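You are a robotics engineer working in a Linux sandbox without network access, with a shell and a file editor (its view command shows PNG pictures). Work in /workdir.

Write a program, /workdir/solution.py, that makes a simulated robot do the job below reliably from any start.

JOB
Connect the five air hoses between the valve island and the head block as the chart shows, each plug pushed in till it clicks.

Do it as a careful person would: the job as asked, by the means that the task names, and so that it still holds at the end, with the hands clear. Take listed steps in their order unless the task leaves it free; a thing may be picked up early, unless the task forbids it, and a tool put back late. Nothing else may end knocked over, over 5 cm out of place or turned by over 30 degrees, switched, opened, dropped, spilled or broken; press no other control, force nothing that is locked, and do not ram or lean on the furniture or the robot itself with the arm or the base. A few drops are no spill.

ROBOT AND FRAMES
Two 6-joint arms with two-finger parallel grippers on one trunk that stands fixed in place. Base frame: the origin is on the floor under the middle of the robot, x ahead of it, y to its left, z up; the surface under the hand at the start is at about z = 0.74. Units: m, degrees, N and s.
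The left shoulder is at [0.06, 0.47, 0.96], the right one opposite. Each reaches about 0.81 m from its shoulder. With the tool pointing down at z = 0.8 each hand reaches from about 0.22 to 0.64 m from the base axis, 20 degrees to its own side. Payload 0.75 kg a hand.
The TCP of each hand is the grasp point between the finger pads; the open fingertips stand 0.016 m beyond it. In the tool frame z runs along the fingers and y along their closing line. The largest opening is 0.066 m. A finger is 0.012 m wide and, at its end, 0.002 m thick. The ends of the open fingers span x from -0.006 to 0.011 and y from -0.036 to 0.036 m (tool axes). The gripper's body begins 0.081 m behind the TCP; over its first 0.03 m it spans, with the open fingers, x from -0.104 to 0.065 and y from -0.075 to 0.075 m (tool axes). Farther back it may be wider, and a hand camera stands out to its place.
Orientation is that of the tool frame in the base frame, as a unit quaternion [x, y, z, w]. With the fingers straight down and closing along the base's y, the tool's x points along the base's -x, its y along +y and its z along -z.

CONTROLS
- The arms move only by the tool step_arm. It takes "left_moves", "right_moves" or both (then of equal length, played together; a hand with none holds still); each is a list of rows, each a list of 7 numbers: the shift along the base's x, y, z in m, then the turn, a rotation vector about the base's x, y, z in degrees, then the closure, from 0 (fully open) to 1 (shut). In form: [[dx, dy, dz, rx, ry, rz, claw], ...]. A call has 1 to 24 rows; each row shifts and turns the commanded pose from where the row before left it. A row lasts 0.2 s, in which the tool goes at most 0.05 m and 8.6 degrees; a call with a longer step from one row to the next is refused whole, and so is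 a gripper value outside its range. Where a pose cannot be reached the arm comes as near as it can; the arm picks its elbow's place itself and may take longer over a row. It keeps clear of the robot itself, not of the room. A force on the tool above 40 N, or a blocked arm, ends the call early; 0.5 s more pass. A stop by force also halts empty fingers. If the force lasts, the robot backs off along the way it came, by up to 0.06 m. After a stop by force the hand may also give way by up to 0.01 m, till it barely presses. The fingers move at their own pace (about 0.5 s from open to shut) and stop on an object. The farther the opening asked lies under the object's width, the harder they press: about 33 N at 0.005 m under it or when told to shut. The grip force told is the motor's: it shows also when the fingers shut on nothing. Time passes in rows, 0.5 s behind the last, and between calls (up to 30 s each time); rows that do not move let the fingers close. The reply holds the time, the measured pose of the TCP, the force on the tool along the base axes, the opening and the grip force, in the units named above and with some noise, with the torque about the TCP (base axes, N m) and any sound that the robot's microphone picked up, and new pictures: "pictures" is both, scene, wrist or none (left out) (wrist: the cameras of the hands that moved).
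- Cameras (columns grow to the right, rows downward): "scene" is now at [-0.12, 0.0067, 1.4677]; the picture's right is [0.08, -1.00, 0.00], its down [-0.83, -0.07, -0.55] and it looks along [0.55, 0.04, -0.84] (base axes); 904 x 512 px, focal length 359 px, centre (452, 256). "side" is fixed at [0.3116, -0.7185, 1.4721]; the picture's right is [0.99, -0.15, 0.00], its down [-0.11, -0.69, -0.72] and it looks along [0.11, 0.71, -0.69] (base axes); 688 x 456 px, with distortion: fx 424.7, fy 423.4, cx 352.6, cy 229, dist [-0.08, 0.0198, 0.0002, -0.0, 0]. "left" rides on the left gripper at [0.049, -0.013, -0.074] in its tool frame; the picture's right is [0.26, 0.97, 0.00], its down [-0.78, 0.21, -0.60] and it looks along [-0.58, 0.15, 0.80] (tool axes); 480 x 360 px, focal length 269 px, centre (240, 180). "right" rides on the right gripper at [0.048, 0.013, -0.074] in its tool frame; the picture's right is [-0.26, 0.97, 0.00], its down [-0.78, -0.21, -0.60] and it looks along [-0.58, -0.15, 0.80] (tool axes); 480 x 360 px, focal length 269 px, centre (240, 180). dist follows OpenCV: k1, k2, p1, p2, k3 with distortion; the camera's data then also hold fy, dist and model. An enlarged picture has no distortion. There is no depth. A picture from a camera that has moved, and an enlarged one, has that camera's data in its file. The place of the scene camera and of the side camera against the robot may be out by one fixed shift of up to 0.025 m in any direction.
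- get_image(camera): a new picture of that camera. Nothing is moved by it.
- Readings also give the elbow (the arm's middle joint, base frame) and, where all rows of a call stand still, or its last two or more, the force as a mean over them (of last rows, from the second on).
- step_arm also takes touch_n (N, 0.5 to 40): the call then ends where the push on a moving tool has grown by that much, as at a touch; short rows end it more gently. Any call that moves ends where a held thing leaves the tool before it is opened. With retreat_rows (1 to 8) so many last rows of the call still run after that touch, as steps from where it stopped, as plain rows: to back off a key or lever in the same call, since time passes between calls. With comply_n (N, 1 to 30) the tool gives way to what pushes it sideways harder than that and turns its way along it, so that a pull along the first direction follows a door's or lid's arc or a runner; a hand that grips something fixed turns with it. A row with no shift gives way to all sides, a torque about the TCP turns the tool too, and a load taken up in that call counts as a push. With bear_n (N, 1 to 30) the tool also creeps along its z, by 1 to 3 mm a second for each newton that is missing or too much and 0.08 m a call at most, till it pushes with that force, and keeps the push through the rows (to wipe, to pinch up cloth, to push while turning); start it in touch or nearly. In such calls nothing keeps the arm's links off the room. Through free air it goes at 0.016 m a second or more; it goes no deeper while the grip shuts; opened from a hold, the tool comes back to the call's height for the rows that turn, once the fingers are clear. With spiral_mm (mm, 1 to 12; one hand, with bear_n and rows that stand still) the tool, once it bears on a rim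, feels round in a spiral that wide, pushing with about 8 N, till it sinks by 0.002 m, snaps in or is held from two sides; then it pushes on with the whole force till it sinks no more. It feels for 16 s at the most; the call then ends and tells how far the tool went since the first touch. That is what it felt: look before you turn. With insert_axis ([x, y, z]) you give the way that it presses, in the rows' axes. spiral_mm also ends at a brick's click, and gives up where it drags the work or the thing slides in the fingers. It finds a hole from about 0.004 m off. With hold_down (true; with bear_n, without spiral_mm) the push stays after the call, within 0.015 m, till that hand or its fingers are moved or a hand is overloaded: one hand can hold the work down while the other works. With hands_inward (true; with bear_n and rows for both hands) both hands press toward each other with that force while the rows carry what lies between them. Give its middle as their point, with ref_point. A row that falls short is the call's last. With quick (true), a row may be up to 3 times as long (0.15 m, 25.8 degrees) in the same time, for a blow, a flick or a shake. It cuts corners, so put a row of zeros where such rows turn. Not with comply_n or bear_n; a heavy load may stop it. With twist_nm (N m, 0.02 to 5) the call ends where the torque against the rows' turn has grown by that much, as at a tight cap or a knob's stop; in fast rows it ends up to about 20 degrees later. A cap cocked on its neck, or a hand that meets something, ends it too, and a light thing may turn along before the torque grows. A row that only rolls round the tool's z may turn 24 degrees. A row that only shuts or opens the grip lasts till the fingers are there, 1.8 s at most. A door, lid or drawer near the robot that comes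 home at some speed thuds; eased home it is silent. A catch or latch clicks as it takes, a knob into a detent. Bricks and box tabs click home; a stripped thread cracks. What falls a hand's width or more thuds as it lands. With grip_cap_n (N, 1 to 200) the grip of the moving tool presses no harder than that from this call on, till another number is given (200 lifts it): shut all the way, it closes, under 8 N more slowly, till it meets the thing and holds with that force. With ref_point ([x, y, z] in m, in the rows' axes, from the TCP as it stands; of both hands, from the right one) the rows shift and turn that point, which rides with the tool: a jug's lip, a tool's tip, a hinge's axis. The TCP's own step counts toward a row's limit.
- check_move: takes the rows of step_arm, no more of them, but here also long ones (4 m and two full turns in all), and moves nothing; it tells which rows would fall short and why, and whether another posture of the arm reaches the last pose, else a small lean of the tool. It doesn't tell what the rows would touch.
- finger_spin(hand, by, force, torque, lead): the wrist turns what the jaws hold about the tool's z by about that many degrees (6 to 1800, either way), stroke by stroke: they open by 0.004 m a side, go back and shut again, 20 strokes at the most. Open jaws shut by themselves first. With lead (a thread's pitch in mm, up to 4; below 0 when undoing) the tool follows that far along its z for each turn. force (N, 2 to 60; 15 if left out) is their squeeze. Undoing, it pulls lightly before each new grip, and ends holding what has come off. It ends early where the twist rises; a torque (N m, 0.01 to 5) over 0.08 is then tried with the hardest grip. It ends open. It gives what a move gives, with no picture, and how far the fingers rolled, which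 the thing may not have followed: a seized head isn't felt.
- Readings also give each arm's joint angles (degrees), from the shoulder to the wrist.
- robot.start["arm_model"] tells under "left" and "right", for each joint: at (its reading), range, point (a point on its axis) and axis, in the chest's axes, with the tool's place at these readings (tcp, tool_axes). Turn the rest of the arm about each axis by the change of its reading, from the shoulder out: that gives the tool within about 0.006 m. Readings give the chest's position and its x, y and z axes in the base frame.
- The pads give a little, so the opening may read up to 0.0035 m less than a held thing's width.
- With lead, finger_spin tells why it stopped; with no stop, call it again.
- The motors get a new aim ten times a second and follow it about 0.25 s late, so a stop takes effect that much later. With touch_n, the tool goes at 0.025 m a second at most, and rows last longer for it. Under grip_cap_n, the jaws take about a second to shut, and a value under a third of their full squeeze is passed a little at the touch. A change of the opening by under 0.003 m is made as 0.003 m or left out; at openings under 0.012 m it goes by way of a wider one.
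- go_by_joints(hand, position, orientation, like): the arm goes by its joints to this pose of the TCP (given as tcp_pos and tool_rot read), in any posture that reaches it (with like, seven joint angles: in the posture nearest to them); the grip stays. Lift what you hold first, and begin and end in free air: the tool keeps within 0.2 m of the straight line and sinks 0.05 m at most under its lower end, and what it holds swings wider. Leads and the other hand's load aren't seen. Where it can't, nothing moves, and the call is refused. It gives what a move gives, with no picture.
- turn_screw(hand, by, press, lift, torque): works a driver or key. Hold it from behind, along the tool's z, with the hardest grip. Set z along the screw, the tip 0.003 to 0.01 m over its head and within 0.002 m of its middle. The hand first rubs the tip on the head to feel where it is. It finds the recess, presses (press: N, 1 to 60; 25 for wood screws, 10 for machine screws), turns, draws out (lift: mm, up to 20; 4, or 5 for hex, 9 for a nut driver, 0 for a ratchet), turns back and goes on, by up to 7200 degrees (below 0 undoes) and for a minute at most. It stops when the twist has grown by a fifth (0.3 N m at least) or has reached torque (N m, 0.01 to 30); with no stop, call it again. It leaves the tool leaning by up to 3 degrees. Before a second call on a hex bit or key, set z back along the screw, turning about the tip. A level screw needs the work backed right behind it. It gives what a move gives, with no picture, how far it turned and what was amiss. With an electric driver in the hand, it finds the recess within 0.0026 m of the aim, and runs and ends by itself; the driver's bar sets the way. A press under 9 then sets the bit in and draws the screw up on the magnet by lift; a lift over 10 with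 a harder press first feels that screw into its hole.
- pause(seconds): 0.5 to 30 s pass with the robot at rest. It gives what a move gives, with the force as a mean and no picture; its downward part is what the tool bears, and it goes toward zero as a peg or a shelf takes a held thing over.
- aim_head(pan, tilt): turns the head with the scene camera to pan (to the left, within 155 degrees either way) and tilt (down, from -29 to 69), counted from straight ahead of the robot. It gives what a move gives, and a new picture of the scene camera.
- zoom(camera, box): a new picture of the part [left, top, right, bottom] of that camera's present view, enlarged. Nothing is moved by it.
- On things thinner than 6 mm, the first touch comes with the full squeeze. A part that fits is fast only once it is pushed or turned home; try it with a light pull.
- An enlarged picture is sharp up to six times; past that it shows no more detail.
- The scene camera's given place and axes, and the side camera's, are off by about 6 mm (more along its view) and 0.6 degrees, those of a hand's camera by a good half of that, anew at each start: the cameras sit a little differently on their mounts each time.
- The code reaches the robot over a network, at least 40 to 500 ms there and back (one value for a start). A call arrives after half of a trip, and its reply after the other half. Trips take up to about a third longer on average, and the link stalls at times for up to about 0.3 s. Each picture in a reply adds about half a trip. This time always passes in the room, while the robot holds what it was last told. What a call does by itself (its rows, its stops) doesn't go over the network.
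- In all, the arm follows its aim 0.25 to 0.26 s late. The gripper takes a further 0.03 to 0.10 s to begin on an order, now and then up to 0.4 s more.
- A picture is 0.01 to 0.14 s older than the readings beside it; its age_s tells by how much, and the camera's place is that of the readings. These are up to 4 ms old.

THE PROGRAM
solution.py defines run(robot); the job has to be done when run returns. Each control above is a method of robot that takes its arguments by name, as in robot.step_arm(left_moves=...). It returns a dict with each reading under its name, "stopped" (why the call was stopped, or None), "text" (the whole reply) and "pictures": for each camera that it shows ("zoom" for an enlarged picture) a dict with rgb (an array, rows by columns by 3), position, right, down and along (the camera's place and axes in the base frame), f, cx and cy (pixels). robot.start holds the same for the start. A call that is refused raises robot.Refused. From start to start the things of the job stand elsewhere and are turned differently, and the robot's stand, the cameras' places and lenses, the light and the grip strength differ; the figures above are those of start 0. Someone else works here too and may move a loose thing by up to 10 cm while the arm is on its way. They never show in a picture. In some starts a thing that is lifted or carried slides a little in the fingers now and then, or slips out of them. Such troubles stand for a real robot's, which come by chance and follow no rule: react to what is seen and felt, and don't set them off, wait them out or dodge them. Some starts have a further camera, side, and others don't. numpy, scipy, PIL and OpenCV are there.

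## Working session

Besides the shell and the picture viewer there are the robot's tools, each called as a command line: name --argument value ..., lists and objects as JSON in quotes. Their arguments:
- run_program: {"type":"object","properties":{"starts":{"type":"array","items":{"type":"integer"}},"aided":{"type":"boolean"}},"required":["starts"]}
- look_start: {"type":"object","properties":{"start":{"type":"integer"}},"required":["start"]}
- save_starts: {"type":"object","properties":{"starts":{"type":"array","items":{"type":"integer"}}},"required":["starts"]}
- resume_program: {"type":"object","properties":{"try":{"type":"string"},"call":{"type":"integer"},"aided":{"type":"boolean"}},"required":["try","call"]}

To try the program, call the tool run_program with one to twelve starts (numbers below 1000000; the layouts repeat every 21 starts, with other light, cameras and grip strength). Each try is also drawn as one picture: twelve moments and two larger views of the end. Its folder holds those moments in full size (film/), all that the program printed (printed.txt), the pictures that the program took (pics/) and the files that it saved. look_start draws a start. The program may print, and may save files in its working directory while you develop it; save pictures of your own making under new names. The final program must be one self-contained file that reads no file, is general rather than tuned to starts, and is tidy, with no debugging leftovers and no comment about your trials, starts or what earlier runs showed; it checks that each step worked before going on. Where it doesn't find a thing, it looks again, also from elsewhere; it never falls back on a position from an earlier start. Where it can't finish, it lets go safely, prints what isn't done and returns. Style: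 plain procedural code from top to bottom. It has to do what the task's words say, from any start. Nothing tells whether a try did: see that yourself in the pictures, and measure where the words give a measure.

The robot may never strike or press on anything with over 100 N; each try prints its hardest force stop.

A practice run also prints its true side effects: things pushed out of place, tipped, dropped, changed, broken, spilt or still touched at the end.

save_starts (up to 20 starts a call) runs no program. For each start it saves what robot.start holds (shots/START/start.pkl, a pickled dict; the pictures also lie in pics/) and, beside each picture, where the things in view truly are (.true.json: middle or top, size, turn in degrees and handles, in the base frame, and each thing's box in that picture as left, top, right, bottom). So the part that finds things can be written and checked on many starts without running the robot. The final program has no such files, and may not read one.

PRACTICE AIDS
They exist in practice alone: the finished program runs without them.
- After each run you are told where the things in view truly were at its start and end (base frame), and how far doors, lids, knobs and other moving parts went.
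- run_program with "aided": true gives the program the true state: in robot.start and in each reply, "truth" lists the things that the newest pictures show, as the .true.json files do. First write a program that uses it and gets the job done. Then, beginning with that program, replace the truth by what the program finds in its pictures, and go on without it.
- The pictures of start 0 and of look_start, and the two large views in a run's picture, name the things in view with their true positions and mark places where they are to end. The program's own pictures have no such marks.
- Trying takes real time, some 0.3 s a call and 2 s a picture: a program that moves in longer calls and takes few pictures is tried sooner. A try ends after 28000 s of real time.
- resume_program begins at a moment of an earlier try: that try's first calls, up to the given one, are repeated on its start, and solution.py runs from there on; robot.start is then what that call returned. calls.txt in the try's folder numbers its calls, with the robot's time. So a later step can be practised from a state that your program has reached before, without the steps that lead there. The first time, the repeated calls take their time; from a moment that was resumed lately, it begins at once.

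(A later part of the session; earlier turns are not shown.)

```bash
cd /workdir; cat > solution.py <<'E'
import numpy as np, pickle
from scipy.spatial.transform import Rotation as R
from PIL import Image
def run(robot):
    s=robot.start
    n=8
    dl=(np.array([0.30,0.36,1.0])-s['left_tcp_pos'])/n
    dr=(np.array([0.30,-0.36,1.0])-s['right_tcp_pos'])/n
    r=robot.step_arm(left_moves=[[*dl,0,0,0,0]]*n,right_moves=[[*dr,0,0,0,0]]*n,pictures='both')
    print(r['text'])
    print(r.keys())
    for b in ([380,150,480,220],[480,150,580,220],[440,20,640,170],[370,220,450,265],[330,140,650,320]):
        r=robot.zoom(camera='scene',box=b)
        print(r['text'], {k:v for k,v in r['pictures']['zoom'].items() if k!='rgb'}, r['pictures']['zoom']['rgb'].shape)
    for b in ([370,150,450,230],[390,220,470,310],[360,290,440,350]):
        r=robot.zoom(camera='side',box=b)
        print(r['text'], {k:v for k,v in r['pictures']['zoom'].items() if k!='rgb'}, r['pictures']['zoom']['rgb'].shape)
    dl=(np.array([0.45,0.14,0.85])-r.get('left_tcp_pos',np.array([0.30,0.36,1.0])))/n
    dr=(np.array([0.45,-0.14,0.85])-r.get('right_tcp_pos',np.array([0.30,-0.36,1.0])))/n
    r=robot.step_arm(left_moves=[[*dl,0,0,0,0]]*n,right_moves=[[*dr,0,0,0,0]]*n,pictures='both')
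    print(r['text'])
    for c in ('left','right'):
      for b in ([120,90,360,270],[180,135,300,225]):
        r=robot.zoom(camera=c,box=b)
        print(r['text'], {k:v for k,v in r['pictures']['zoom'].items() if k!='rgb'}, r['pictures']['zoom']['rgb'].shape)
E
```

```text
(no output)
```

run_program --starts '[0]' --aided true

```text
start 0: the program ran to its end; ended at 13 s after 14 calls; force stops 0; side effects: none; picture: runs/002_start0/film.png
truly, at the start (base frame, m): red hose middle [0.395, -0.145, 0.743]; red plug middle [0.379, 0.11, 0.747], turned -4.0 degrees; red plug middle [0.428, -0.4, 0.747], turned 9.0 degrees; blue hose middle [0.485, 0.017, 0.743]; blue plug middle [0.542, 0.267, 0.747], turned -13.0 degrees; blue plug middle [0.43, -0.234, 0.747], turned -18.0 degrees; yellow hose middle [0.243, 0.028, 0.743]; yellow plug middle [0.246, 0.285, 0.747], turned -1.0 degrees; yellow plug middle [0.239, -0.228, 0.747], turned -1.0 degrees; green hose middle [0.431, -0.064, 0.743]; green plug middle [0.384, 0.189, 0.747], turned 8.0 degrees; green plug middle [0.488, -0.314, 0.747], turned 13.0 degrees; black hose middle [0.334, 0.021, 0.743]; black plug middle [0.372, 0.275, 0.747], turned -16.0 degrees; black plug middle [0.298, -0.233, 0.747], turned -9.0 degrees
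truly, at the end (base frame, m): red hose middle [0.395, -0.145, 0.743]; red plug middle [0.379, 0.11, 0.747], turned -4.0 degrees; red plug middle [0.428, -0.4, 0.747], turned 9.0 degrees; blue hose middle [0.485, 0.017, 0.743]; blue plug middle [0.542, 0.267, 0.747], turned -13.0 degrees; blue plug middle [0.43, -0.234, 0.747], turned -18.0 degrees; yellow hose middle [0.243, 0.028, 0.743]; yellow plug middle [0.246, 0.285, 0.747], turned -1.0 degrees; yellow plug middle [0.239, -0.228, 0.747], turned -1.0 degrees; green hose middle [0.431, -0.064, 0.743]; green plug middle [0.384, 0.189, 0.747], turned 8.0 degrees; green plug middle [0.488, -0.314, 0.747], turned 13.0 degrees; black hose middle [0.334, 0.021, 0.743]; black plug middle [0.372, 0.275, 0.747], turned -16.0 degrees; black plug middle [0.298, -0.233, 0.747], turned -9.0 degrees; splitter cube middle [0.505, -0.39, 0.752], turned -90.0 degrees
': array([-0.1072, -0.6866, -0.7191]), 'along': array([ 0.111 ,  0.7105, -0.6949]), 'f': 2109.2, 'cx': -43.2, 'cy': 45.0, 'age_s': 0.042} (452, 688, 3)
7.39 times; it has an f, cx and cy of its own {'position': array([ 0.3116, -0.7185,  1.4721]), 'right': array([ 0.988 , -0.1543,  0.    ]), 'down': array([-0.1072, -0.6866, -0.7191]), 'along': array([ 0.111 ,  0.7105, -0.6949]), 'f': 3136.8, 'cx': -9.5, 'cy': -453.0, 'age_s': 0.043} (452, 688, 3)
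t: 10.1
left_tcp_pos: [0.4457, 0.1445, 0.848]
left_tool_rot: [0.004, 1.0, 0.008, -0.01]
left_wrist_force: [-5.6, 5.7, 0.2]
left_torque: [0.03, -0.03, -0.12]
left_gripper_width: 0.066
left_gripper_force: 0.1
left_joint angles: [40.2, 38.0, 0.0, 74.0, 0.0, 69.5, 39.6]
left_elbow: [0.237, 0.321, 1.1599]
right_tcp_pos: [0.4462, -0.1481, 0.8511]
right_tool_rot: [-0.003, 1.0, -0.007, -0.01]
right_wrist_force: [-6.1, -6.6, -0.1]
right_torque: [-0.03, 0.03, 0.11]
right_gripper_width: 0.066
right_gripper_force: 0.0
right_joint angles: [39.7, 37.4, 0.0, 74.5, 0.1, 69.6, 39.4]
right_elbow: [0.236, -0.3232, 1.1621]
left joints allow a turn about the tool's z of: [210.0, -130.0]
right joints allow a turn about the tool's z of: [130.0, -210.0]
chest position: [0.0001, 0.0001, 0.9599]
chest axes: [[1.0, 0.0, 0.0], [0.0, 1.0, 0.0], [0.0, 0.0, 1.0]]
head pan, tilt: [4.4, 56.7]
2.00 times; it has an f, cx and cy of its own {'position': array([0.3991, 0.1312, 0.9227]), 'right': array([-0.2466,  0.9689,  0.0213]), 'down': array([0.7902, 0.1883, 0.5833]), 'along': array([ 0.5611,  0.1606, -0.812 ]), 'f': 537.5, 'cx': 240.0, 'cy': 180.0, 'age_s': 0.051} (360, 480, 3)
4.00 times; it has an f, cx and cy of its own {'position': array([0.3989, 0.1311, 0.9228]), 'right': array([-0.2465,  0.969 ,  0.0208]), 'down': array([0.79  , 0.1885, 0.5834]), 'along': array([ 0.5614,  0.1602, -0.8119]), 'f': 1075.0, 'cx': 240.0, 'cy': 180.0, 'age_s': 0.052} (360, 480, 3)
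2.00 times; it has an f, cx and cy of its own {'position': array([ 0.3988, -0.1341,  0.9263]), 'right': array([ 0.2532,  0.9673, -0.0162]), 'down': array([ 0.7879, -0.1965,  0.5836]), 'along': array([ 0.5613, -0.1605, -0.8119]), 'f': 537.5, 'cx': 240.0, 'cy': 180.0, 'age_s': 0.029} (360, 480, 3)
4.00 times; it has an f, cx and cy of its own {'position': array([ 0.3988, -0.134 ,  0.9263]), 'right': array([ 0.2532,  0.9673, -0.0161]), 'down': array([ 0.7878, -0.1965,  0.5837]), 'along': array([ 0.5615, -0.1604, -0.8118]), 'f': 1075.0, 'cx': 240.0, 'cy': 180.0, 'age_s': 0.04} (360, 480, 3)
```

```bash
cd /workdir; ls -R runs/002_start0; cat runs/002_start0/calls.txt; head -c 3500 runs/002_start0/printed.txt
```

```text
runs/002_start0:
calls.txt
film
film.png
pics
printed.txt
solution.py

runs/002_start0/film:
00_0s.png
01_0s.png
02_2s.png
03_2s.png
04_2s.png
05_2s.png
06_10s.png
07_10s.png
08_10s.png
09_10s.png
10_13s.png
11_13s.png

runs/002_start0/pics:
000_left.json
000_left.png
000_right.json
000_right.png
000_scene.json
000_scene.png
000_side.json
000_side.png
001_left.json
001_left.png
001_right.json
001_right.png
001_scene.json
001_scene.png
002_zoom.json
002_zoom.png
003_zoom.json
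003_zoom.png
004_zoom.json
004_zoom.png
005_zoom.json
005_zoom.png
006_zoom.json
006_zoom.png
007_zoom.json
007_zoom.png
008_zoom.json
008_zoom.png
009_zoom.json
009_zoom.png
010_left.json
010_left.png
010_right.json
010_right.png
010_scene.json
010_scene.png
011_zoom.json
011_zoom.png
012_zoom.json
012_zoom.png
013_zoom.json
013_zoom.png
014_zoom.json
014_zoom.png
1 2.4 s step_arm
2 3.4 s zoom
3 3.9 s zoom
4 4.5 s zoom
5 5.2 s zoom
6 5.7 s zoom
7 6.2 s zoom
8 6.8 s zoom
9 7.4 s zoom
10 10.1 s step_arm
11 11.1 s zoom
12 11.7 s zoom
13 12.2 s zoom
14 12.8 s zoom
t: 2.4
left_tcp_pos: [0.3001, 0.3581, 1.0023]
left_tool_rot: [0.0, 1.0, 0.003, -0.008]
left_wrist_force: [4.8, -2.6, 0.2]
left_torque: [-0.05, -0.08, 0.08]
left_gripper_width: 0.066
left_gripper_force: 0.0
left_joint angles: [25.0, -15.9, 0.0, 118.0, 0.1, 78.9, 24.8]
left_elbow: [0.0372, 0.4809, 1.2649]
right_tcp_pos: [0.2997, -0.3593, 1.0057]
right_tool_rot: [-0.001, 1.0, -0.004, -0.01]
right_wrist_force: [4.5, 1.5, 1.3]
right_torque: [-0.03, 0.07, -0.07]
right_gripper_width: 0.066
right_gripper_force: 0.1
right_joint angles: [24.8, -16.1, 0.0, 117.5, 0.1, 79.8, 24.6]
right_elbow: [0.036, -0.481, 1.265]
left joints allow a turn about the tool's z of: [200.0, -150.0]
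right joints allow a turn about the tool's z of: [150.0, -200.0]
chest position: [0.0001, 0.0001, 0.9599]
chest axes: [[1.0, 0.0, 0.0], [0.0, 1.0, 0.0], [0.0, 0.0, 1.0]]
head pan, tilt: [4.4, 56.7]
dict_keys(['stopped', 'text', 't', 'left_tcp_pos', 'left_tool_rot', 'left_wrist_force', 'left_torque', 'left_gripper_width', 'left_gripper_force', 'left_joint angles', 'left_elbow', 'right_tcp_pos', 'right_tool_rot', 'right_wrist_force', 'right_torque', 'right_gripper_width', 'right_gripper_force', 'right_joint angles', 'right_elbow', "left joints allow a turn about the tool's z of", "right joints allow a turn about the tool's z of", 'chest position', 'chest axes', 'head pan, tilt', 'truth', 'pictures'])
7.32 times; it has an f, cx and cy of its own {'position': array([-0.12  ,  0.0067,  1.4677]), 'right': array([ 0.0775, -0.997 ,  0.    ]), 'down': array([-0.8334, -0.0648, -0.5489]), 'along': array([ 0.5473,  0.0425, -0.8359]), 'f': 2625.5, 'cx': 612.9, 'cy': 775.3, 'age_s': 0.049} (512, 904, 3)
7.32 times; it has an f, cx and cy of its own {'position': array([-0.12  ,  0.0067,  1.4677]), 'right': array([ 0.0775, -0.997 ,  0.    ]), 'down': array([-0.8334, -0.0648, -0.5489]), 'along': array([ 0.5473,  0.0425, -0.8359]), 'f': 2625.5, 'cx': -118.5, 'cy': 775.3, 'age_s': 0.05} (512, 904, 3)
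3.41 times; it has an f, cx and cy of its own {'position': array([-0.12  ,  0.0067,  1.4677]), 'right': array([ 0.0775, -0.997 ,  0.    ]), 'down': array([-0.8334, -0.0648, -0.5489]), 'along': array([ 0.5473,  0.0425, -0.8359]), 'f': 1225.2, 'cx': 151.6, 'cy': 805.5, 'age_s': 0.024} (512, 904, 3)
11.30 times; it has an f, cx and cy of its own {'position': array([-0.12  ,  0.0067,  1.4677]), 'right': array([ 0.0775, -0.997 ,  0.    ]), 'down': array([-0.8334, -0.0648, -0.5489]), 'along': array([ 0.5473,  0.0425, -0.8359]), 'f': 4056.1, 'cx': 926.6, 'cy': 408.6, 'age_s': 0.032} (512, 904, 3)
2.83 times; it has an f, cx and cy of its own {'position': array([-0.12  ,  0.0067,  1.4677]), 'right': array([ 0.0775, -0.997 ,  0.    ]), 'down': array([-0.8334, -0.0648, -0.5489]), 'along': array([ 0.5473,  0.0425, -0.8359]), 'f': 1014.0, 'cx': 344.6, 'cy': 329.4, 'age_s': 0.047} (512, 904, 3)
5.60 times; it has an f, cx and cy of its own {'position': array([ 0.3116, -0.7185,  1.4721]), 'right': array([ 0.988 , -0.1543,  0.    ]), 'down': array([-0.1072, -0.6866, -0.7191]), 'along': array([ 0.111 ,  0.7105, -0.6949]), 'f': 2378.1, 'cx': 20.3, 'cy': 446.9, 'age_s': 0.051} (452, 688, 3)
4.97 times; it has an f, cx and cy of its own {'position': array([ 0.3116, -0.7185,  1.4721]), 'right': array([ 0.988 , -0.1543,  0.    ]), 'down': array([-0.1072, -0.6866, -0.7191]), 'along': array([ 0.111 ,  0.7105, -0.6949]), 'f': 2109.2, 'cx': -43.2, 'cy': 45.0, 'age_s': 0.042} (452, 688, 3)
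7.39 times; it has an f, cx and
```

View /workdir/runs/002_start0/pics/002_zoom.png

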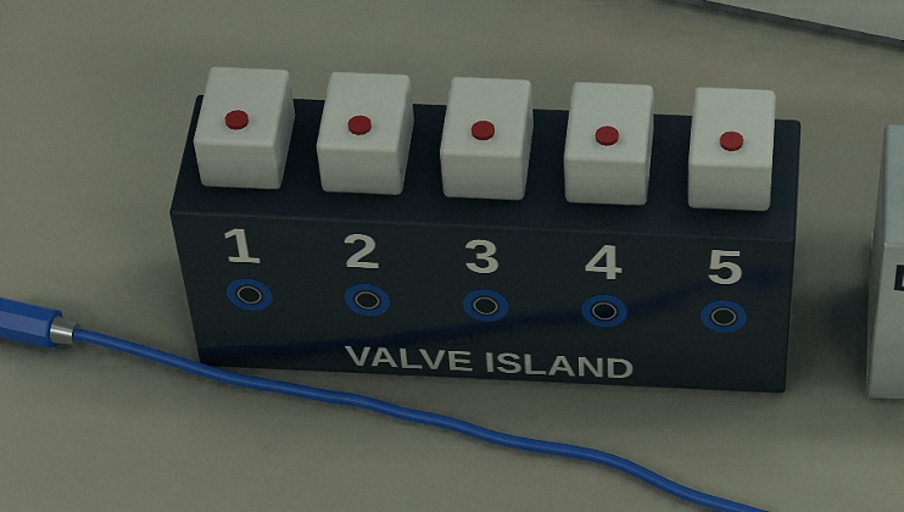

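View /workdir/runs/002_start0/pics/003_zoom.png

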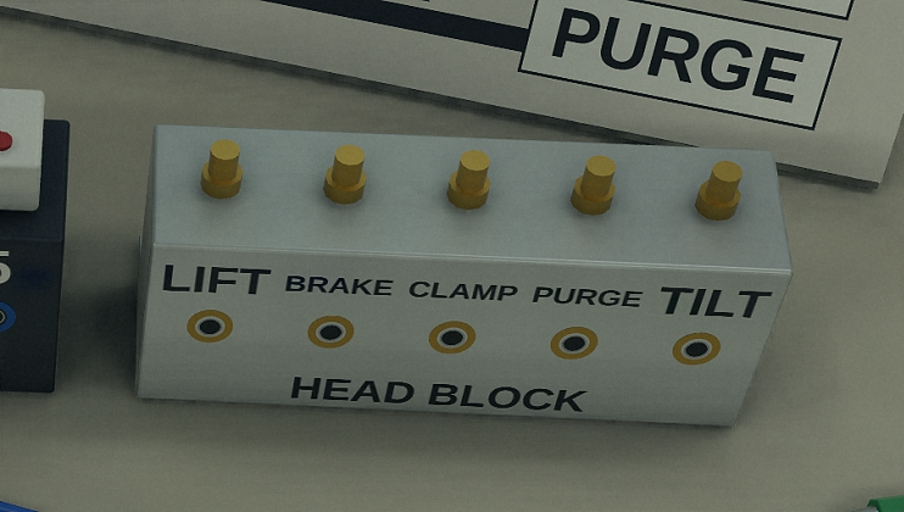

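View /workdir/runs/002_start0/pics/005_zoom.png

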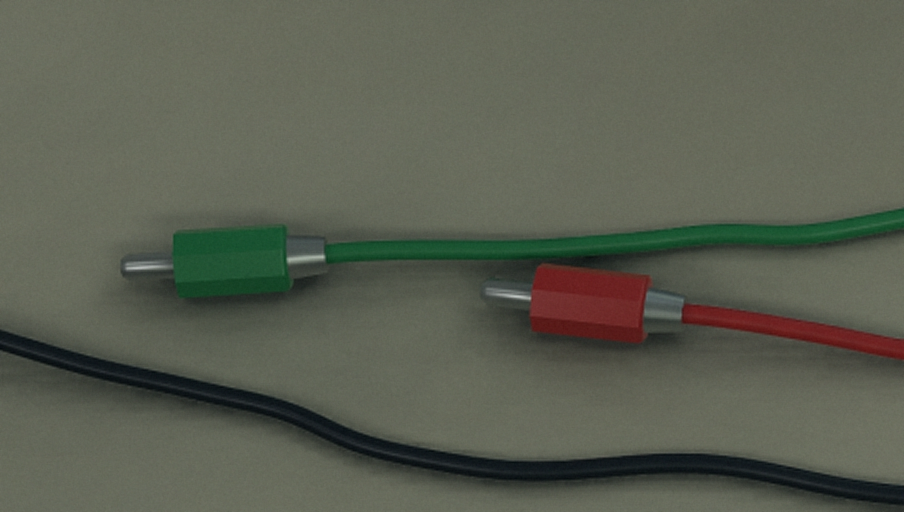

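View /workdir/runs/002_start0/pics/006_zoom.png

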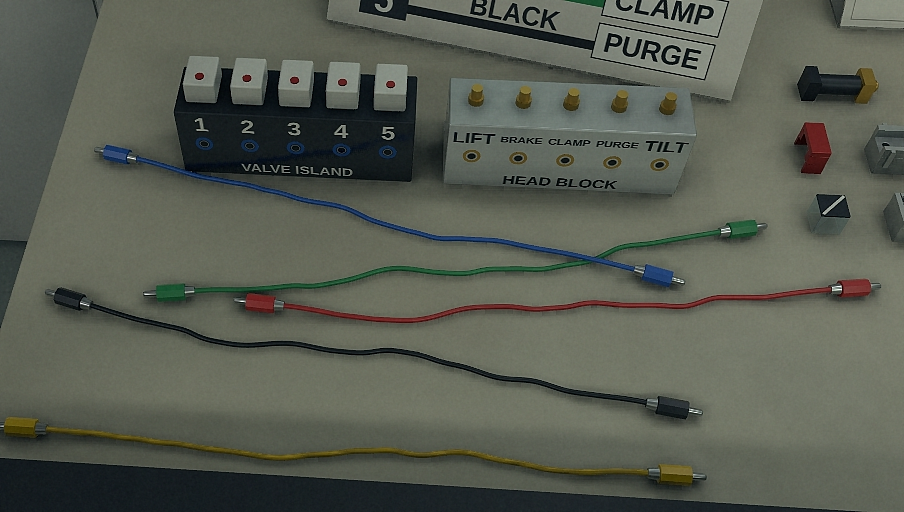

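```bash
cd /workdir; cat > mont.py <<'E'
import sys
from PIL import Image
out=sys.argv[1]; cols=int(sys.argv[2]); w=int(sys.argv[3]); fs=sys.argv[4:]
ims=[Image.open(f).convert('RGB') for f in fs]
ims=[i.resize((w,int(i.height*w/i.width)),Image.LANCZOS) for i in ims]
h=max(i.height for i in ims)
W=Image.new('RGB',(cols*w,h*((len(ims)+cols-1)//cols)))
for k,i in enumerate(ims): W.paste(i,((k%cols)*w,(k//cols)*h))
W.save(out)
E
P=runs/002_start0/pics; python3 mont.py view/a.png 3 480 $P/010_left.png $P/011_zoom.png $P/012_zoom.png $P/010_right.png $P/013_zoom.png $P/014_zoom.png;  python3 mont.py view/b.png 2 688 $P/007_zoom.png $P/008_zoom.png $P/009_zoom.png $P/004_zoom.png
```

```text
(no output)
```

View /workdir/view/a.png

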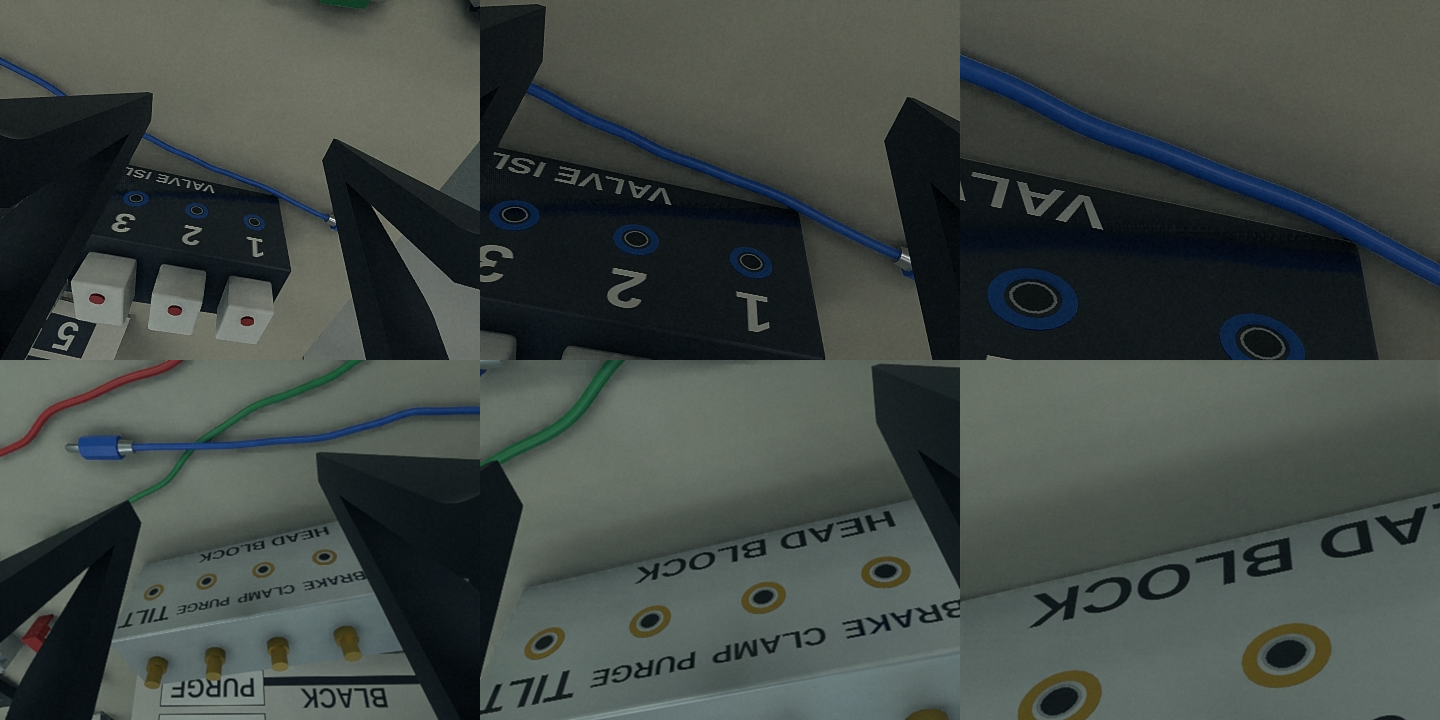

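View /workdir/view/b.png

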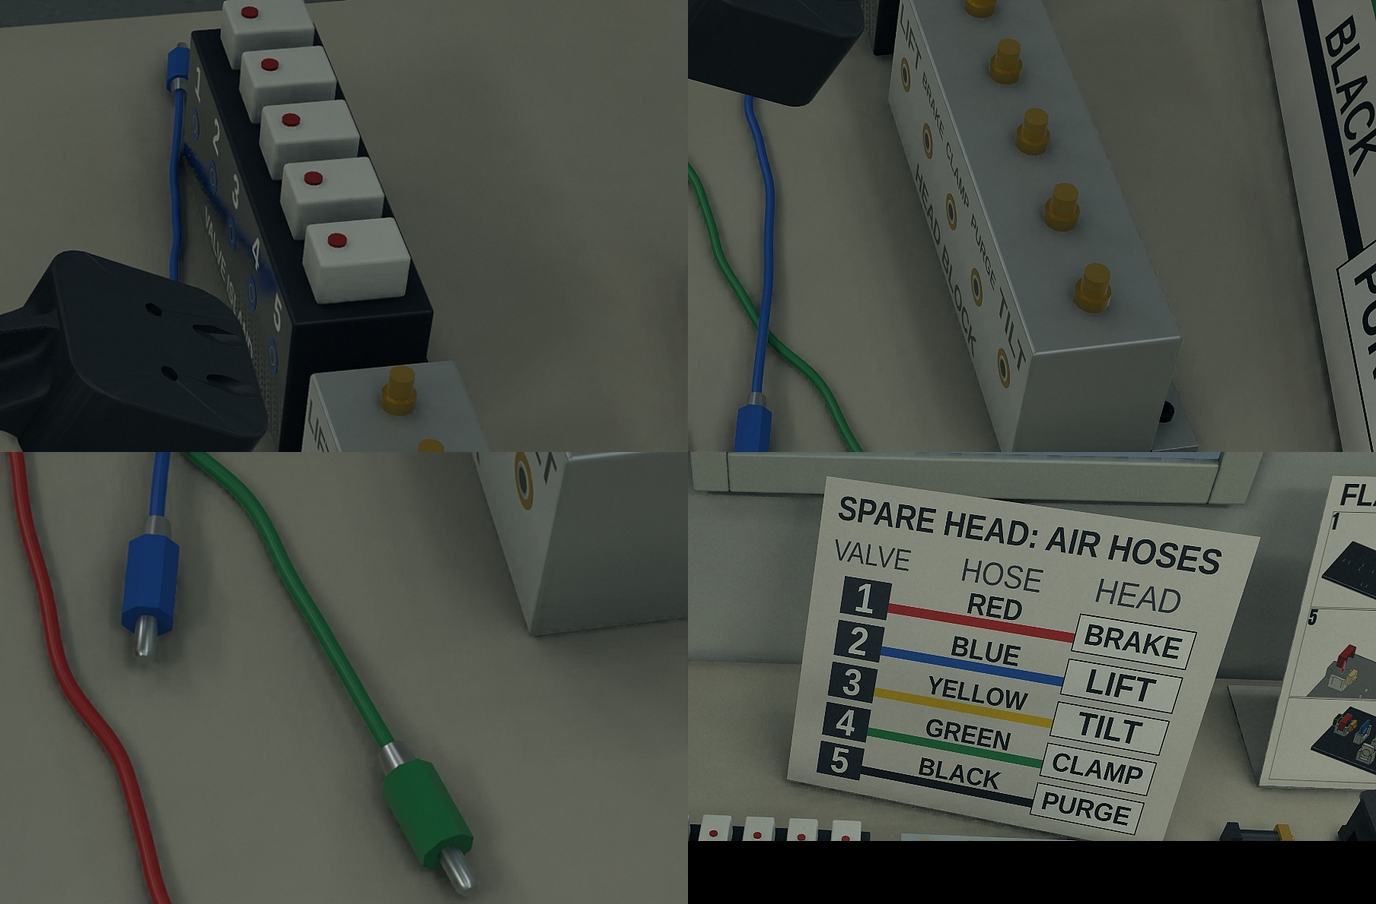

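```bash
cd /workdir; cat > dev.py <<'E'
import json, numpy as np, cv2
from PIL import Image
np.set_printoptions(precision=4,suppress=True,linewidth=160)
def load(p):
    p=p.replace('.png','')
    c=json.load(open(p+'.json'))
    for k in ('position','right','down','along'): c[k]=np.array(c[k])
    c['rgb']=np.array(Image.open(p+'.png').convert('RGB'))
    return c
def ray(c,u,v):
    d=c['along']+c['right']*(u-c['cx'])/c['f']+c['down']*(v-c['cy'])/c['f']
    return d/np.linalg.norm(d)
def onplane(c,u,v,n,d0):
    d=ray(c,u,v); n=np.array(n,float)
    return c['position']+d*(d0-n@c['position'])/(n@d)
def onz(c,u,v,z): return onplane(c,u,v,[0,0,1],z)
def proj(c,p):
    q=np.asarray(p)-c['position']
    z=q@c['along']
    return np.stack([c['cx']+c['f']*(q@c['right'])/z,c['cy']+c['f']*(q@c['down'])/z],-1)
def tri(obs):
    A=np.zeros((3,3));b=np.zeros(3)
    for c,u,v in obs:
        d=ray(c,u,v);M=np.eye(3)-np.outer(d,d);A+=M;b+=M@c['position']
    return np.linalg.solve(A,b)
E
python3 -c "
from dev import *
P='runs/002_start0/pics/'
c=load(P+'002_zoom')
a=onz(c,201,363,.74);b=onz(c,784,391,.74);print(a,b,np.linalg.norm(a-b))
t=(b-a)/np.linalg.norm(b-a);n=np.array([-t[1],t[0],0])
for p in [(249,295),(367,300),(485,305),(604,311),(723,316),(171,211),(793,241),(226,295),(272,295),(237,295),(261,295)]: print(onplane(c,*p,n,n@a))
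c=load(P+'003_zoom')
a=onz(c,138,397,.74);b=onz(c,734,426,.74);print(a,b,np.linalg.norm(a-b))
t=(b-a)/np.linalg.norm(b-a);n=np.array([-t[1],t[0],0])
for p in [(210,326),(331,332),(452,337),(574,343),(696,349),(152,247),(792,274),(428,337),(476,337),(441,337),(463,337)]: print(onplane(c,*p,n,n@a))
c=load(P+'005_zoom')
for p in [(121,266),(174,265),(288,259),(327,255),(230,229),(232,295),(150,254),(150,278)]: print(onz(c,*p,.747))
"

```

```text
[0.5265 0.2097 0.74  ] [ 0.5295 -0.0058  0.74  ] 0.21548352518128905
[0.5268 0.1874 0.7773]
[0.5274 0.145  0.7776]
[0.528  0.1027 0.7779]
[0.5286 0.0603 0.7777]
[0.5291 0.0179 0.778 ]
[0.5265 0.2099 0.8171]
[ 0.5295 -0.0047  0.8165]
[0.5267 0.1958 0.7767]
[0.5269 0.1791 0.7779]
[0.5267 0.1918 0.777 ]
[0.5268 0.1831 0.7776]
[ 0.529  -0.0371  0.74  ] [ 0.5318 -0.2533  0.74  ] 0.21624157070662464
[ 0.5293 -0.0593  0.7791]
[ 0.5298 -0.102   0.779 ]
[ 0.5304 -0.1443  0.7794]
[ 0.531  -0.187   0.7793]
[ 0.5315 -0.2296  0.7792]
[ 0.529  -0.0357  0.8165]
[ 0.5318 -0.2519  0.8178]
[ 0.5303 -0.136   0.7788]
[ 0.5305 -0.1526  0.78  ]
[ 0.5304 -0.1405  0.7791]
[ 0.5305 -0.1481  0.7796]
[0.3753 0.221  0.747 ]
[0.3765 0.2095 0.747 ]
[0.38   0.1851 0.747 ]
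[0.3817 0.1768 0.747 ]
[0.387 0.199 0.747]
[0.3696 0.1956 0.747 ]
[0.379  0.2153 0.747 ]
[0.3726 0.2141 0.747 ]
```

```bash
cd /workdir; python3 mont.py view/a.png 3 560 shots/3/pics/000_side.png shots/9/pics/000_side.png shots/13/pics/000_side.png shots/14/pics/000_side.png shots/17/pics/000_side.png shots/1/pics/000_side.png
```

```text
(no output)
```

View /workdir/view/a.png

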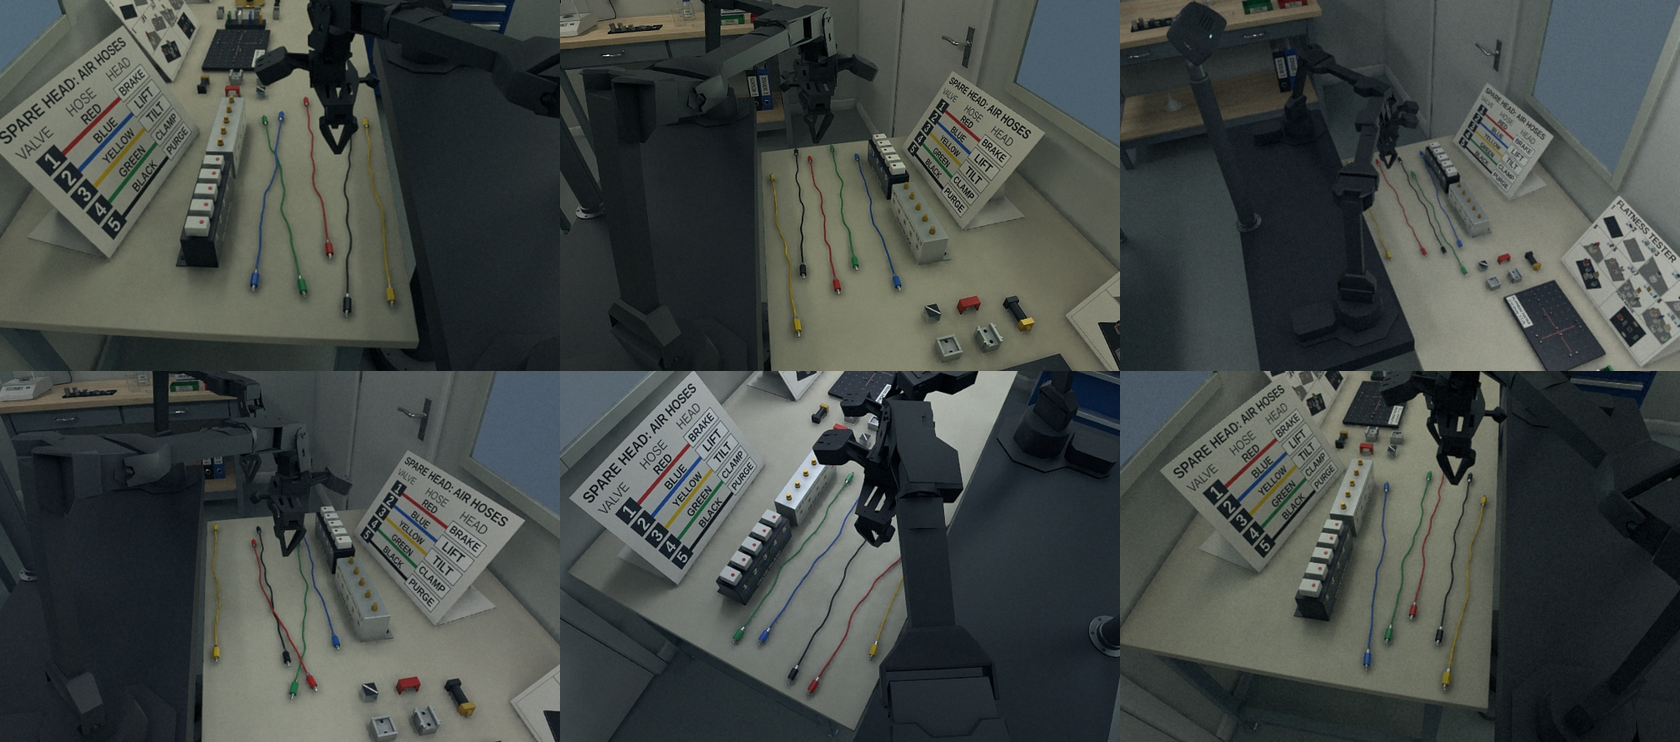

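```bash
cd /workdir; cat > base_exp.py <<'E'
import numpy as np, pickle, cv2
from scipy.spatial.transform import Rotation as R
LOG=[]
S={}
def rec(tag,r):
    if 'left_tcp_pos' in r: S['r']=r
    d={k:v for k,v in r.items() if k!='pictures'}
    d['pics']={c:{k:v for k,v in p.items() if k!='rgb'} for c,p in r.get('pictures',{}).items()}
    d['tag']=tag; d['n']=len(LOG)
    LOG.append(d)
    return r
def dump(): pickle.dump(LOG,open('log.pkl','wb'))
def pose(h):
    r=S['r']; return np.array(r[h+'_tcp_pos']),R.from_quat(r[h+'_tool_rot'])
def trot(yaw,tilt):
    return R.from_euler('z',yaw,degrees=True)*R.from_euler('y',180-tilt,degrees=True)
def step(robot,h,d,rv,claw,pics='none',tag='',speed=0.03,still=0,**kw):
    d=np.array(d,float);rv=np.array(rv,float)
    n=int(max(1,np.ceil(np.linalg.norm(d)/speed),np.ceil(np.linalg.norm(rv)/7)))
    rows=[[*(d/n),*(rv/n),claw]]*n+[[0,0,0,0,0,0,claw]]*still
    rows=[[float(x) for x in r] for r in rows]
    while rows:
        r=rec(tag,robot.step_arm(**{h+'_moves':rows[:24]},pictures=pics if len(rows)<=24 else 'none',**kw)); rows=rows[24:]
        if r['stopped']: print('STOP',r['stopped']);break
    return r
def goto(robot,h,p,q,claw,pics='none',tag='',**kw):
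    p0,q0=pose(h)
    r=step(robot,h,np.array(p)-p0,(q*q0.inv()).as_rotvec(degrees=True),claw,pics,tag,**kw)
    p1,q1=pose(h)
    print(len(LOG)-1,tag,h,'err',np.round((p1-p)*1000,1),np.round((q1*q.inv()).as_rotvec(degrees=True),1),'F',r[h+'_wrist_force'],'w',r[h+'_gripper_width'])
    return r
E
cat base_exp.py > solution.py; cat >> solution.py <<'E'
def run(robot):
    rec('start',robot.start)
    goto(robot,'left',[.28,.36,1.0],trot(0,0),0)
    goto(robot,'right',[.28,-.36,1.0],trot(0,0),0)
    rec('scene',robot.get_image(camera='scene'))
    for b in ([380,150,480,220],[480,150,580,220]): rec('zoom',robot.zoom(camera='scene',box=b))
    for h,ys in (('left',(.19,.10,.02)),('right',(-.06,-.145,-.23))):
        for tilt in (10,30):
            for y in ys:
                goto(robot,h,[.45,y,.86],trot(0,tilt),0,'wrist','cal',still=2)
                goto(robot,h,[.48,y,.81],trot(0,tilt),0,'wrist','cal',still=2)
        y=ys[1]
        for d in ([0,.01,0],[0,-.01,0],[0,-.01,0],[0,.01,0],[0,0,.01],[0,0,-.01],[0,0,-.01],[0,0,.01],[-.01,0,0],[.01,0,0],[.01,0,0],[-.01,0,0]):
            if d==[0,.01,0] and S.get(h) is None:
                goto(robot,h,[.47,y,.82],trot(0,25),0,'wrist','cal',still=2); S[h]=1
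            p0,_=pose(h)
            step(robot,h,d,[0,0,0],0,'wrist','small',still=2)
            print(d,np.round((pose(h)[0]-p0)*1000,1),S['r'][h+'_wrist_force'])
        for yaw in (-40,40):
            goto(robot,h,[.44,y,.85],trot(yaw,20),0,'wrist','cal',still=2)
        goto(robot,h,[.45,y,.80],trot(0,0),0.77,'wrist','closed',still=3)
        c=robot.start['pictures']['side']; q=pose(h)[0]+[0,0,.06]-c['position']
        u=c['cx']+c['f']*(q@c['right'])/(q@c['along']);v=c['cy']+c['f']*(q@c['down'])/(q@c['along'])
        rec('sidezoom',robot.zoom(camera='side',box=[u-75,v-50,u+75,v+50]))
        goto(robot,h,[.48,y,.79],trot(0,25),0.77,'both','closed',still=3)
        goto(robot,h,[.40,y,.90],trot(0,0),0)
        goto(robot,h,[.28,.36*np.sign(y),1.0],trot(0,0),0)
    dump()
E
```

```text
(no output)
```

run_program --starts '[0]'

```text
start 0: the program ran to its end; ended at 141 s after 69 calls; force stops 0; side effects: none; picture: runs/003_start0/film.png
truly, at the start (base frame, m): red hose middle [0.395, -0.145, 0.743]; red plug middle [0.379, 0.11, 0.747], turned -4.0 degrees; red plug middle [0.428, -0.4, 0.747], turned 9.0 degrees; blue hose middle [0.485, 0.017, 0.743]; blue plug middle [0.542, 0.267, 0.747], turned -13.0 degrees; blue plug middle [0.43, -0.234, 0.747], turned -18.0 degrees; yellow hose middle [0.243, 0.028, 0.743]; yellow plug middle [0.246, 0.285, 0.747], turned -1.0 degrees; yellow plug middle [0.239, -0.228, 0.747], turned -1.0 degrees; green hose middle [0.431, -0.064, 0.743]; green plug middle [0.384, 0.189, 0.747], turned 8.0 degrees; green plug middle [0.488, -0.314, 0.747], turned 13.0 degrees; black hose middle [0.334, 0.021, 0.743]; black plug middle [0.372, 0.275, 0.747], turned -16.0 degrees; black plug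 middle [0.298, -0.233, 0.747], turned -9.0 degrees
truly, at the end (base frame, m): red hose middle [0.395, -0.145, 0.743]; red plug middle [0.379, 0.11, 0.747], turned -4.0 degrees; red plug middle [0.428, -0.4, 0.747], turned 9.0 degrees; blue hose middle [0.485, 0.017, 0.743]; blue plug middle [0.542, 0.267, 0.747], turned -13.0 degrees; blue plug middle [0.43, -0.234, 0.747], turned -18.0 degrees; yellow hose middle [0.243, 0.028, 0.743]; yellow plug middle [0.246, 0.285, 0.747], turned -1.0 degrees; yellow plug middle [0.239, -0.228, 0.747], turned -1.0 degrees; green hose middle [0.431, -0.064, 0.743]; green plug middle [0.384, 0.189, 0.747], turned 8.0 degrees; green plug middle [0.488, -0.314, 0.747], turned 13.0 degrees; black hose middle [0.334, 0.021, 0.743]; black plug middle [0.372, 0.275, 0.747], turned -16.0 degrees; black plug middle [0.298, -0.233, 0.747], turned -9.0 degrees; splitter cube middle [0.505, -0.39, 0.752], turned -90.0 degrees
  0.1] F [4.4, -4.9, -2.8] w 0.066
32 cal left err [ 3.2  4.5 10.2] [ 2.4 -0.9 -0.5] F [-5.2, 8.0, -0.1] w 0.066
33 closed left err [-2.5 -1.6  0.2] [-0.1  1.   1.1] F [-5.7, 5.2, 2.1] w 0.0149
35 closed left err [  1.7   3.7 -12.2] [ 1.   0.9 -0.4] F [5.5, -5.7, -4.2] w 0.0149
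36  left err [ 1.  -0.3 -1. ] [ 0.3 -0.5  0.9] F [0.9, -0.6, -3.0] w 0.066
37  left err [ 2.7 -7.7 16.9] [-1.4 -0.8 -0.3] F [3.5, -2.4, 1.8] w 0.066
38 cal right err [-2.8 -2.  -6.7] [-0.6  0.2  0.1] F [-6.2, -8.7, 0.6] w 0.066
39 cal right err [-3.1  1.5 -0.1] [-0.2  0.  -0.1] F [-8.8, -8.3, 1.7] w 0.066
40 cal right err [ 3.2  3.  -6.9] [-0.2  0.4  0.2] F [6.2, 7.2, -1.9] w 0.066
41 cal right err [-1.9 -3.1  7. ] [ 0.6  0.  -0.1] F [-6.2, -4.6, 1.9] w 0.066
42 cal right err [ 2.2  4.3 -3.9] [ 0.   0.1 -0.1] F [5.6, 5.1, -3.1] w 0.066
43 cal right err [-4.7 -1.   6.5] [0.1 0.  0.1] F [-6.7, -3.2, 1.3] w 0.066
44 cal right err [ 5.6 -4.9 -3.3] [-0.2 -0.4  0.4] F [-3.5, -5.6, 1.3] w 0.066
45 cal right err [-4.2  3.4  1. ] [-0.5 -0.3  0.5] F [-6.2, -7.6, 2.5] w 0.066
46 cal right err [ 2.7  3.3 -5.4] [ 0.1  0.5 -0.6] F [5.4, 6.5, -3.1] w 0.066
47 cal right err [-1.5 -3.3  6.5] [ 0.1 -0.1  0.3] F [-4.4, -4.7, 2.1] w 0.066
48 cal right err [ 0.9  2.4 -3.4] [ 0.3 -0.1 -0.2] F [4.7, 4.0, -2.1] w 0.066
49 cal right err [-3.3 -0.8  4.5] [ 0.3 -0.2  0.3] F [-4.8, -3.6, 2.6] w 0.066
50 cal right err [ 4.1 -4.3 -0.8] [ 0.1 -0.2 -0.9] F [-5.8, -4.6, 1.6] w 0.066
[0, 0.01, 0] [ 0.8  8.  -0.4] [-4.5, -5.2, 1.1]
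[0, -0.01, 0] [-2.5 -3.5 -5.6] [4.1, 4.1, -1.8]
[0, -0.01, 0] [  0.  -10.3  -2.9] [4.2, 5.5, -4.0]
[0, 0.01, 0] [2.  3.2 4.8] [-3.6, -4.6, -0.2]
[0, 0, 0.01] [-1.5 -1.1  0.8] [-0.4, -1.0, -3.7]
[0, 0, -0.01] [2.3 2.5 1.5] [-3.0, -2.6, 1.0]
[0, 0, -0.01] [ 1.5  1.9 -6.7] [-1.4, -2.5, 2.5]
[0, 0, 0.01] [-2.5 -2.3 -0.7] [1.2, 1.9, -2.5]
[-0.01, 0, 0] [-8.2  1.3 -0.2] [5.6, 5.9, -3.0]
[0.01, 0, 0] [5.6 2.9 5.6] [-4.5, -3.2, -0.3]
[0.01, 0, 0] [10.1 -0.2  2.7] [-6.0, -4.6, 2.3]
[-0.01, 0, 0] [-4.8 -2.4 -5. ] [4.9, 4.9, -1.9]
63 cal right err [-0.6 -1.3  5. ] [-0.8 -0.7  0.4] F [-4.2, -6.8, -0.3] w 0.066
64 cal right err [-3.4  5.9 -6.4] [ 0.   2.3 -0.2] F [5.8, 5.6, -1.9] w 0.066
65 closed right err [-1.7 -1.   8.2] [-1.  -1.   1.1] F [-5.6, -5.9, 1.5] w 0.0156
67 closed right err [  4.3  -5.5 -10.1] [-0.1  0.6 -0.8] F [6.0, 4.9, -2.8] w 0.0156
68  right err [ 1.   1.7 -2.6] [-0.6  0.  -0.7] F [0.0, -0.6, -3.6] w 0.0658
69  right err [-0.2  7.1 18.4] [ 1.3 -0.9  0.5] F [3.0, 2.3, 1.5] w 0.0658
```

```bash
cd /workdir; ls runs; cat runs/003*/printed.txt; ls runs/003*
```

```text
002_start0
003_start0
1  left err [ 1.3 -1.2  2.8] [-0.6  0.  -0. ] F [4.4, -2.5, 0.3] w 0.066
2  right err [ 1.  -0.1  5.6] [0.5 0.1 0. ] F [4.0, 2.6, 2.5] w 0.066
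6 cal left err [-4.1  4.8 -3.4] [ 0.4  0.4 -0.2] F [-4.8, 4.5, 1.1] w 0.066
7 cal left err [-2.5 -4.6 -0.4] [0.1 0.  0.6] F [-5.3, 4.5, 1.3] w 0.066
8 cal left err [ 3.3  3.7 -1.3] [ 0.  -0.1 -0.6] F [-5.1, 6.7, -0.2] w 0.066
9 cal left err [-2.2 -0.9 -1.4] [0.1 0.1 0.5] F [-7.9, 6.5, 1.1] w 0.066
10 cal left err [4.  0.7 0.8] [ 0.2  0.  -0.2] F [-8.8, 11.1, 0.3] w 0.066
11 cal left err [-1.1 -2.1 -2. ] [-0.  -0.2  0.2] F [1.5, -1.8, 1.7] w 0.066
12 cal left err [-0.8 -1.3 -1.4] [ 0.1  0.3 -0.8] F [4.9, -5.3, -2.3] w 0.066
13 cal left err [-1.5  2.2  5.2] [-0.1 -0.4  0.2] F [-4.1, 3.3, 3.3] w 0.066
14 cal left err [ 3.5  2.3 -1.6] [-0.4 -0.4  0.6] F [-4.1, 5.1, 0.3] w 0.066
15 cal left err [-3.1 -0.3 -2.6] [ 0.2  0.3 -0.4] F [-4.5, 5.1, 2.2] w 0.066
16 cal left err [2.8 0.8 1.6] [ 0.3 -0.  -0.2] F [-5.4, 9.1, 0.2] w 0.066
17 cal left err [-2.7 -1.8 -0.7] [ 0.1 -0.  -0.1] F [-5.3, 8.7, 2.6] w 0.066
18 cal left err [  0.6  -0.6 -10.8] [0.4 0.3 0.3] F [5.5, -6.0, -3.1] w 0.066
[0, 0.01, 0] [-1.5  8.8  1. ] [5.7, -7.3, -3.2]
[0, -0.01, 0] [ 2.1 -6.3  7.7] [-5.6, 4.7, 0.6]
[0, -0.01, 0] [ 1.2 -9.   2.7] [-5.8, 6.0, 1.0]
[0, 0.01, 0] [-1.7  4.  -6.1] [2.9, -6.2, -1.9]
[0, 0, 0.01] [-0.9  1.4  7. ] [4.9, -5.7, -3.2]
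[0, 0, -0.01] [ 1.1 -1.7  0. ] [2.4, -2.8, -0.2]
[0, 0, -0.01] [ 1.4 -0.8 -4.1] [0.1, -1.1, 2.7]
[0, 0, 0.01] [-2.4  3.  -1.5] [0.5, -2.1, -2.4]
[-0.01, 0, 0] [-7.   2.8 -4.4] [5.7, -6.7, -3.6]
[0.01, 0, 0] [ 5.3 -2.4  5.9] [-2.9, 4.1, -0.5]
[0.01, 0, 0] [11.2 -0.6  3.8] [-6.1, 5.9, 1.7]
[-0.01, 0, 0] [-6.1  2.7 -6.7] [4.5, -5.5, -1.0]
31 cal left err [-2.3 -4.2 -2.3] [-0.3  1.5  0.1] F [4.4, -4.9, -2.8] w 0.066
32 cal left err [ 3.2  4.5 10.2] [ 2.4 -0.9 -0.5] F [-5.2, 8.0, -0.1] w 0.066
33 closed left err [-2.5 -1.6  0.2] [-0.1  1.   1.1] F [-5.7, 5.2, 2.1] w 0.0149
35 closed left err [  1.7   3.7 -12.2] [ 1.   0.9 -0.4] F [5.5, -5.7, -4.2] w 0.0149
36  left err [ 1.  -0.3 -1. ] [ 0.3 -0.5  0.9] F [0.9, -0.6, -3.0] w 0.066
37  left err [ 2.7 -7.7 16.9] [-1.4 -0.8 -0.3] F [3.5, -2.4, 1.8] w 0.066
38 cal right err [-2.8 -2.  -6.7] [-0.6  0.2  0.1] F [-6.2, -8.7, 0.6] w 0.066
39 cal right err [-3.1  1.5 -0.1] [-0.2  0.  -0.1] F [-8.8, -8.3, 1.7] w 0.066
40 cal right err [ 3.2  3.  -6.9] [-0.2  0.4  0.2] F [6.2, 7.2, -1.9] w 0.066
41 cal right err [-1.9 -3.1  7. ] [ 0.6  0.  -0.1] F [-6.2, -4.6, 1.9] w 0.066
42 cal right err [ 2.2  4.3 -3.9] [ 0.   0.1 -0.1] F [5.6, 5.1, -3.1] w 0.066
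43 cal right err [-4.7 -1.   6.5] [0.1 0.  0.1] F [-6.7, -3.2, 1.3] w 0.066
44 cal right err [ 5.6 -4.9 -3.3] [-0.2 -0.4  0.4] F [-3.5, -5.6, 1.3] w 0.066
45 cal right err [-4.2  3.4  1. ] [-0.5 -0.3  0.5] F [-6.2, -7.6, 2.5] w 0.066
46 cal right err [ 2.7  3.3 -5.4] [ 0.1  0.5 -0.6] F [5.4, 6.5, -3.1] w 0.066
47 cal right err [-1.5 -3.3  6.5] [ 0.1 -0.1  0.3] F [-4.4, -4.7, 2.1] w 0.066
48 cal right err [ 0.9  2.4 -3.4] [ 0.3 -0.1 -0.2] F [4.7, 4.0, -2.1] w 0.066
49 cal right err [-3.3 -0.8  4.5] [ 0.3 -0.2  0.3] F [-4.8, -3.6, 2.6] w 0.066
50 cal right err [ 4.1 -4.3 -0.8] [ 0.1 -0.2 -0.9] F [-5.8, -4.6, 1.6] w 0.066
[0, 0.01, 0] [ 0.8  8.  -0.4] [-4.5, -5.2, 1.1]
[0, -0.01, 0] [-2.5 -3.5 -5.6] [4.1, 4.1, -1.8]
[0, -0.01, 0] [  0.  -10.3  -2.9] [4.2, 5.5, -4.0]
[0, 0.01, 0] [2.  3.2 4.8] [-3.6, -4.6, -0.2]
[0, 0, 0.01] [-1.5 -1.1  0.8] [-0.4, -1.0, -3.7]
[0, 0, -0.01] [2.3 2.5 1.5] [-3.0, -2.6, 1.0]
[0, 0, -0.01] [ 1.5  1.9 -6.7] [-1.4, -2.5, 2.5]
[0, 0, 0.01] [-2.5 -2.3 -0.7] [1.2, 1.9, -2.5]
[-0.01, 0, 0] [-8.2  1.3 -0.2] [5.6, 5.9, -3.0]
[0.01, 0, 0] [5.6 2.9 5.6] [-4.5, -3.2, -0.3]
[0.01, 0, 0] [10.1 -0.2  2.7] [-6.0, -4.6, 2.3]
[-0.01, 0, 0] [-4.8 -2.4 -5. ] [4.9, 4.9, -1.9]
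63 cal right err [-0.6 -1.3  5. ] [-0.8 -0.7  0.4] F [-4.2, -6.8, -0.3] w 0.066
64 cal right err [-3.4  5.9 -6.4] [ 0.   2.3 -0.2] F [5.8, 5.6, -1.9] w 0.066
65 closed right err [-1.7 -1.   8.2] [-1.  -1.   1.1] F [-5.6, -5.9, 1.5] w 0.0156
67 closed right err [  4.3  -5.5 -10.1] [-0.1  0.6 -0.8] F [6.0, 4.9, -2.8] w 0.0156
68  right err [ 1.   1.7 -2.6] [-0.6  0.  -0.7] F [0.0, -0.6, -3.6] w 0.0658
69  right err [-0.2  7.1 18.4] [ 1.3 -0.9  0.5] F [3.0, 2.3, 1.5] w 0.0658
calls.txt
film
film.png
log.pkl
pics
printed.txt
solution.py
```

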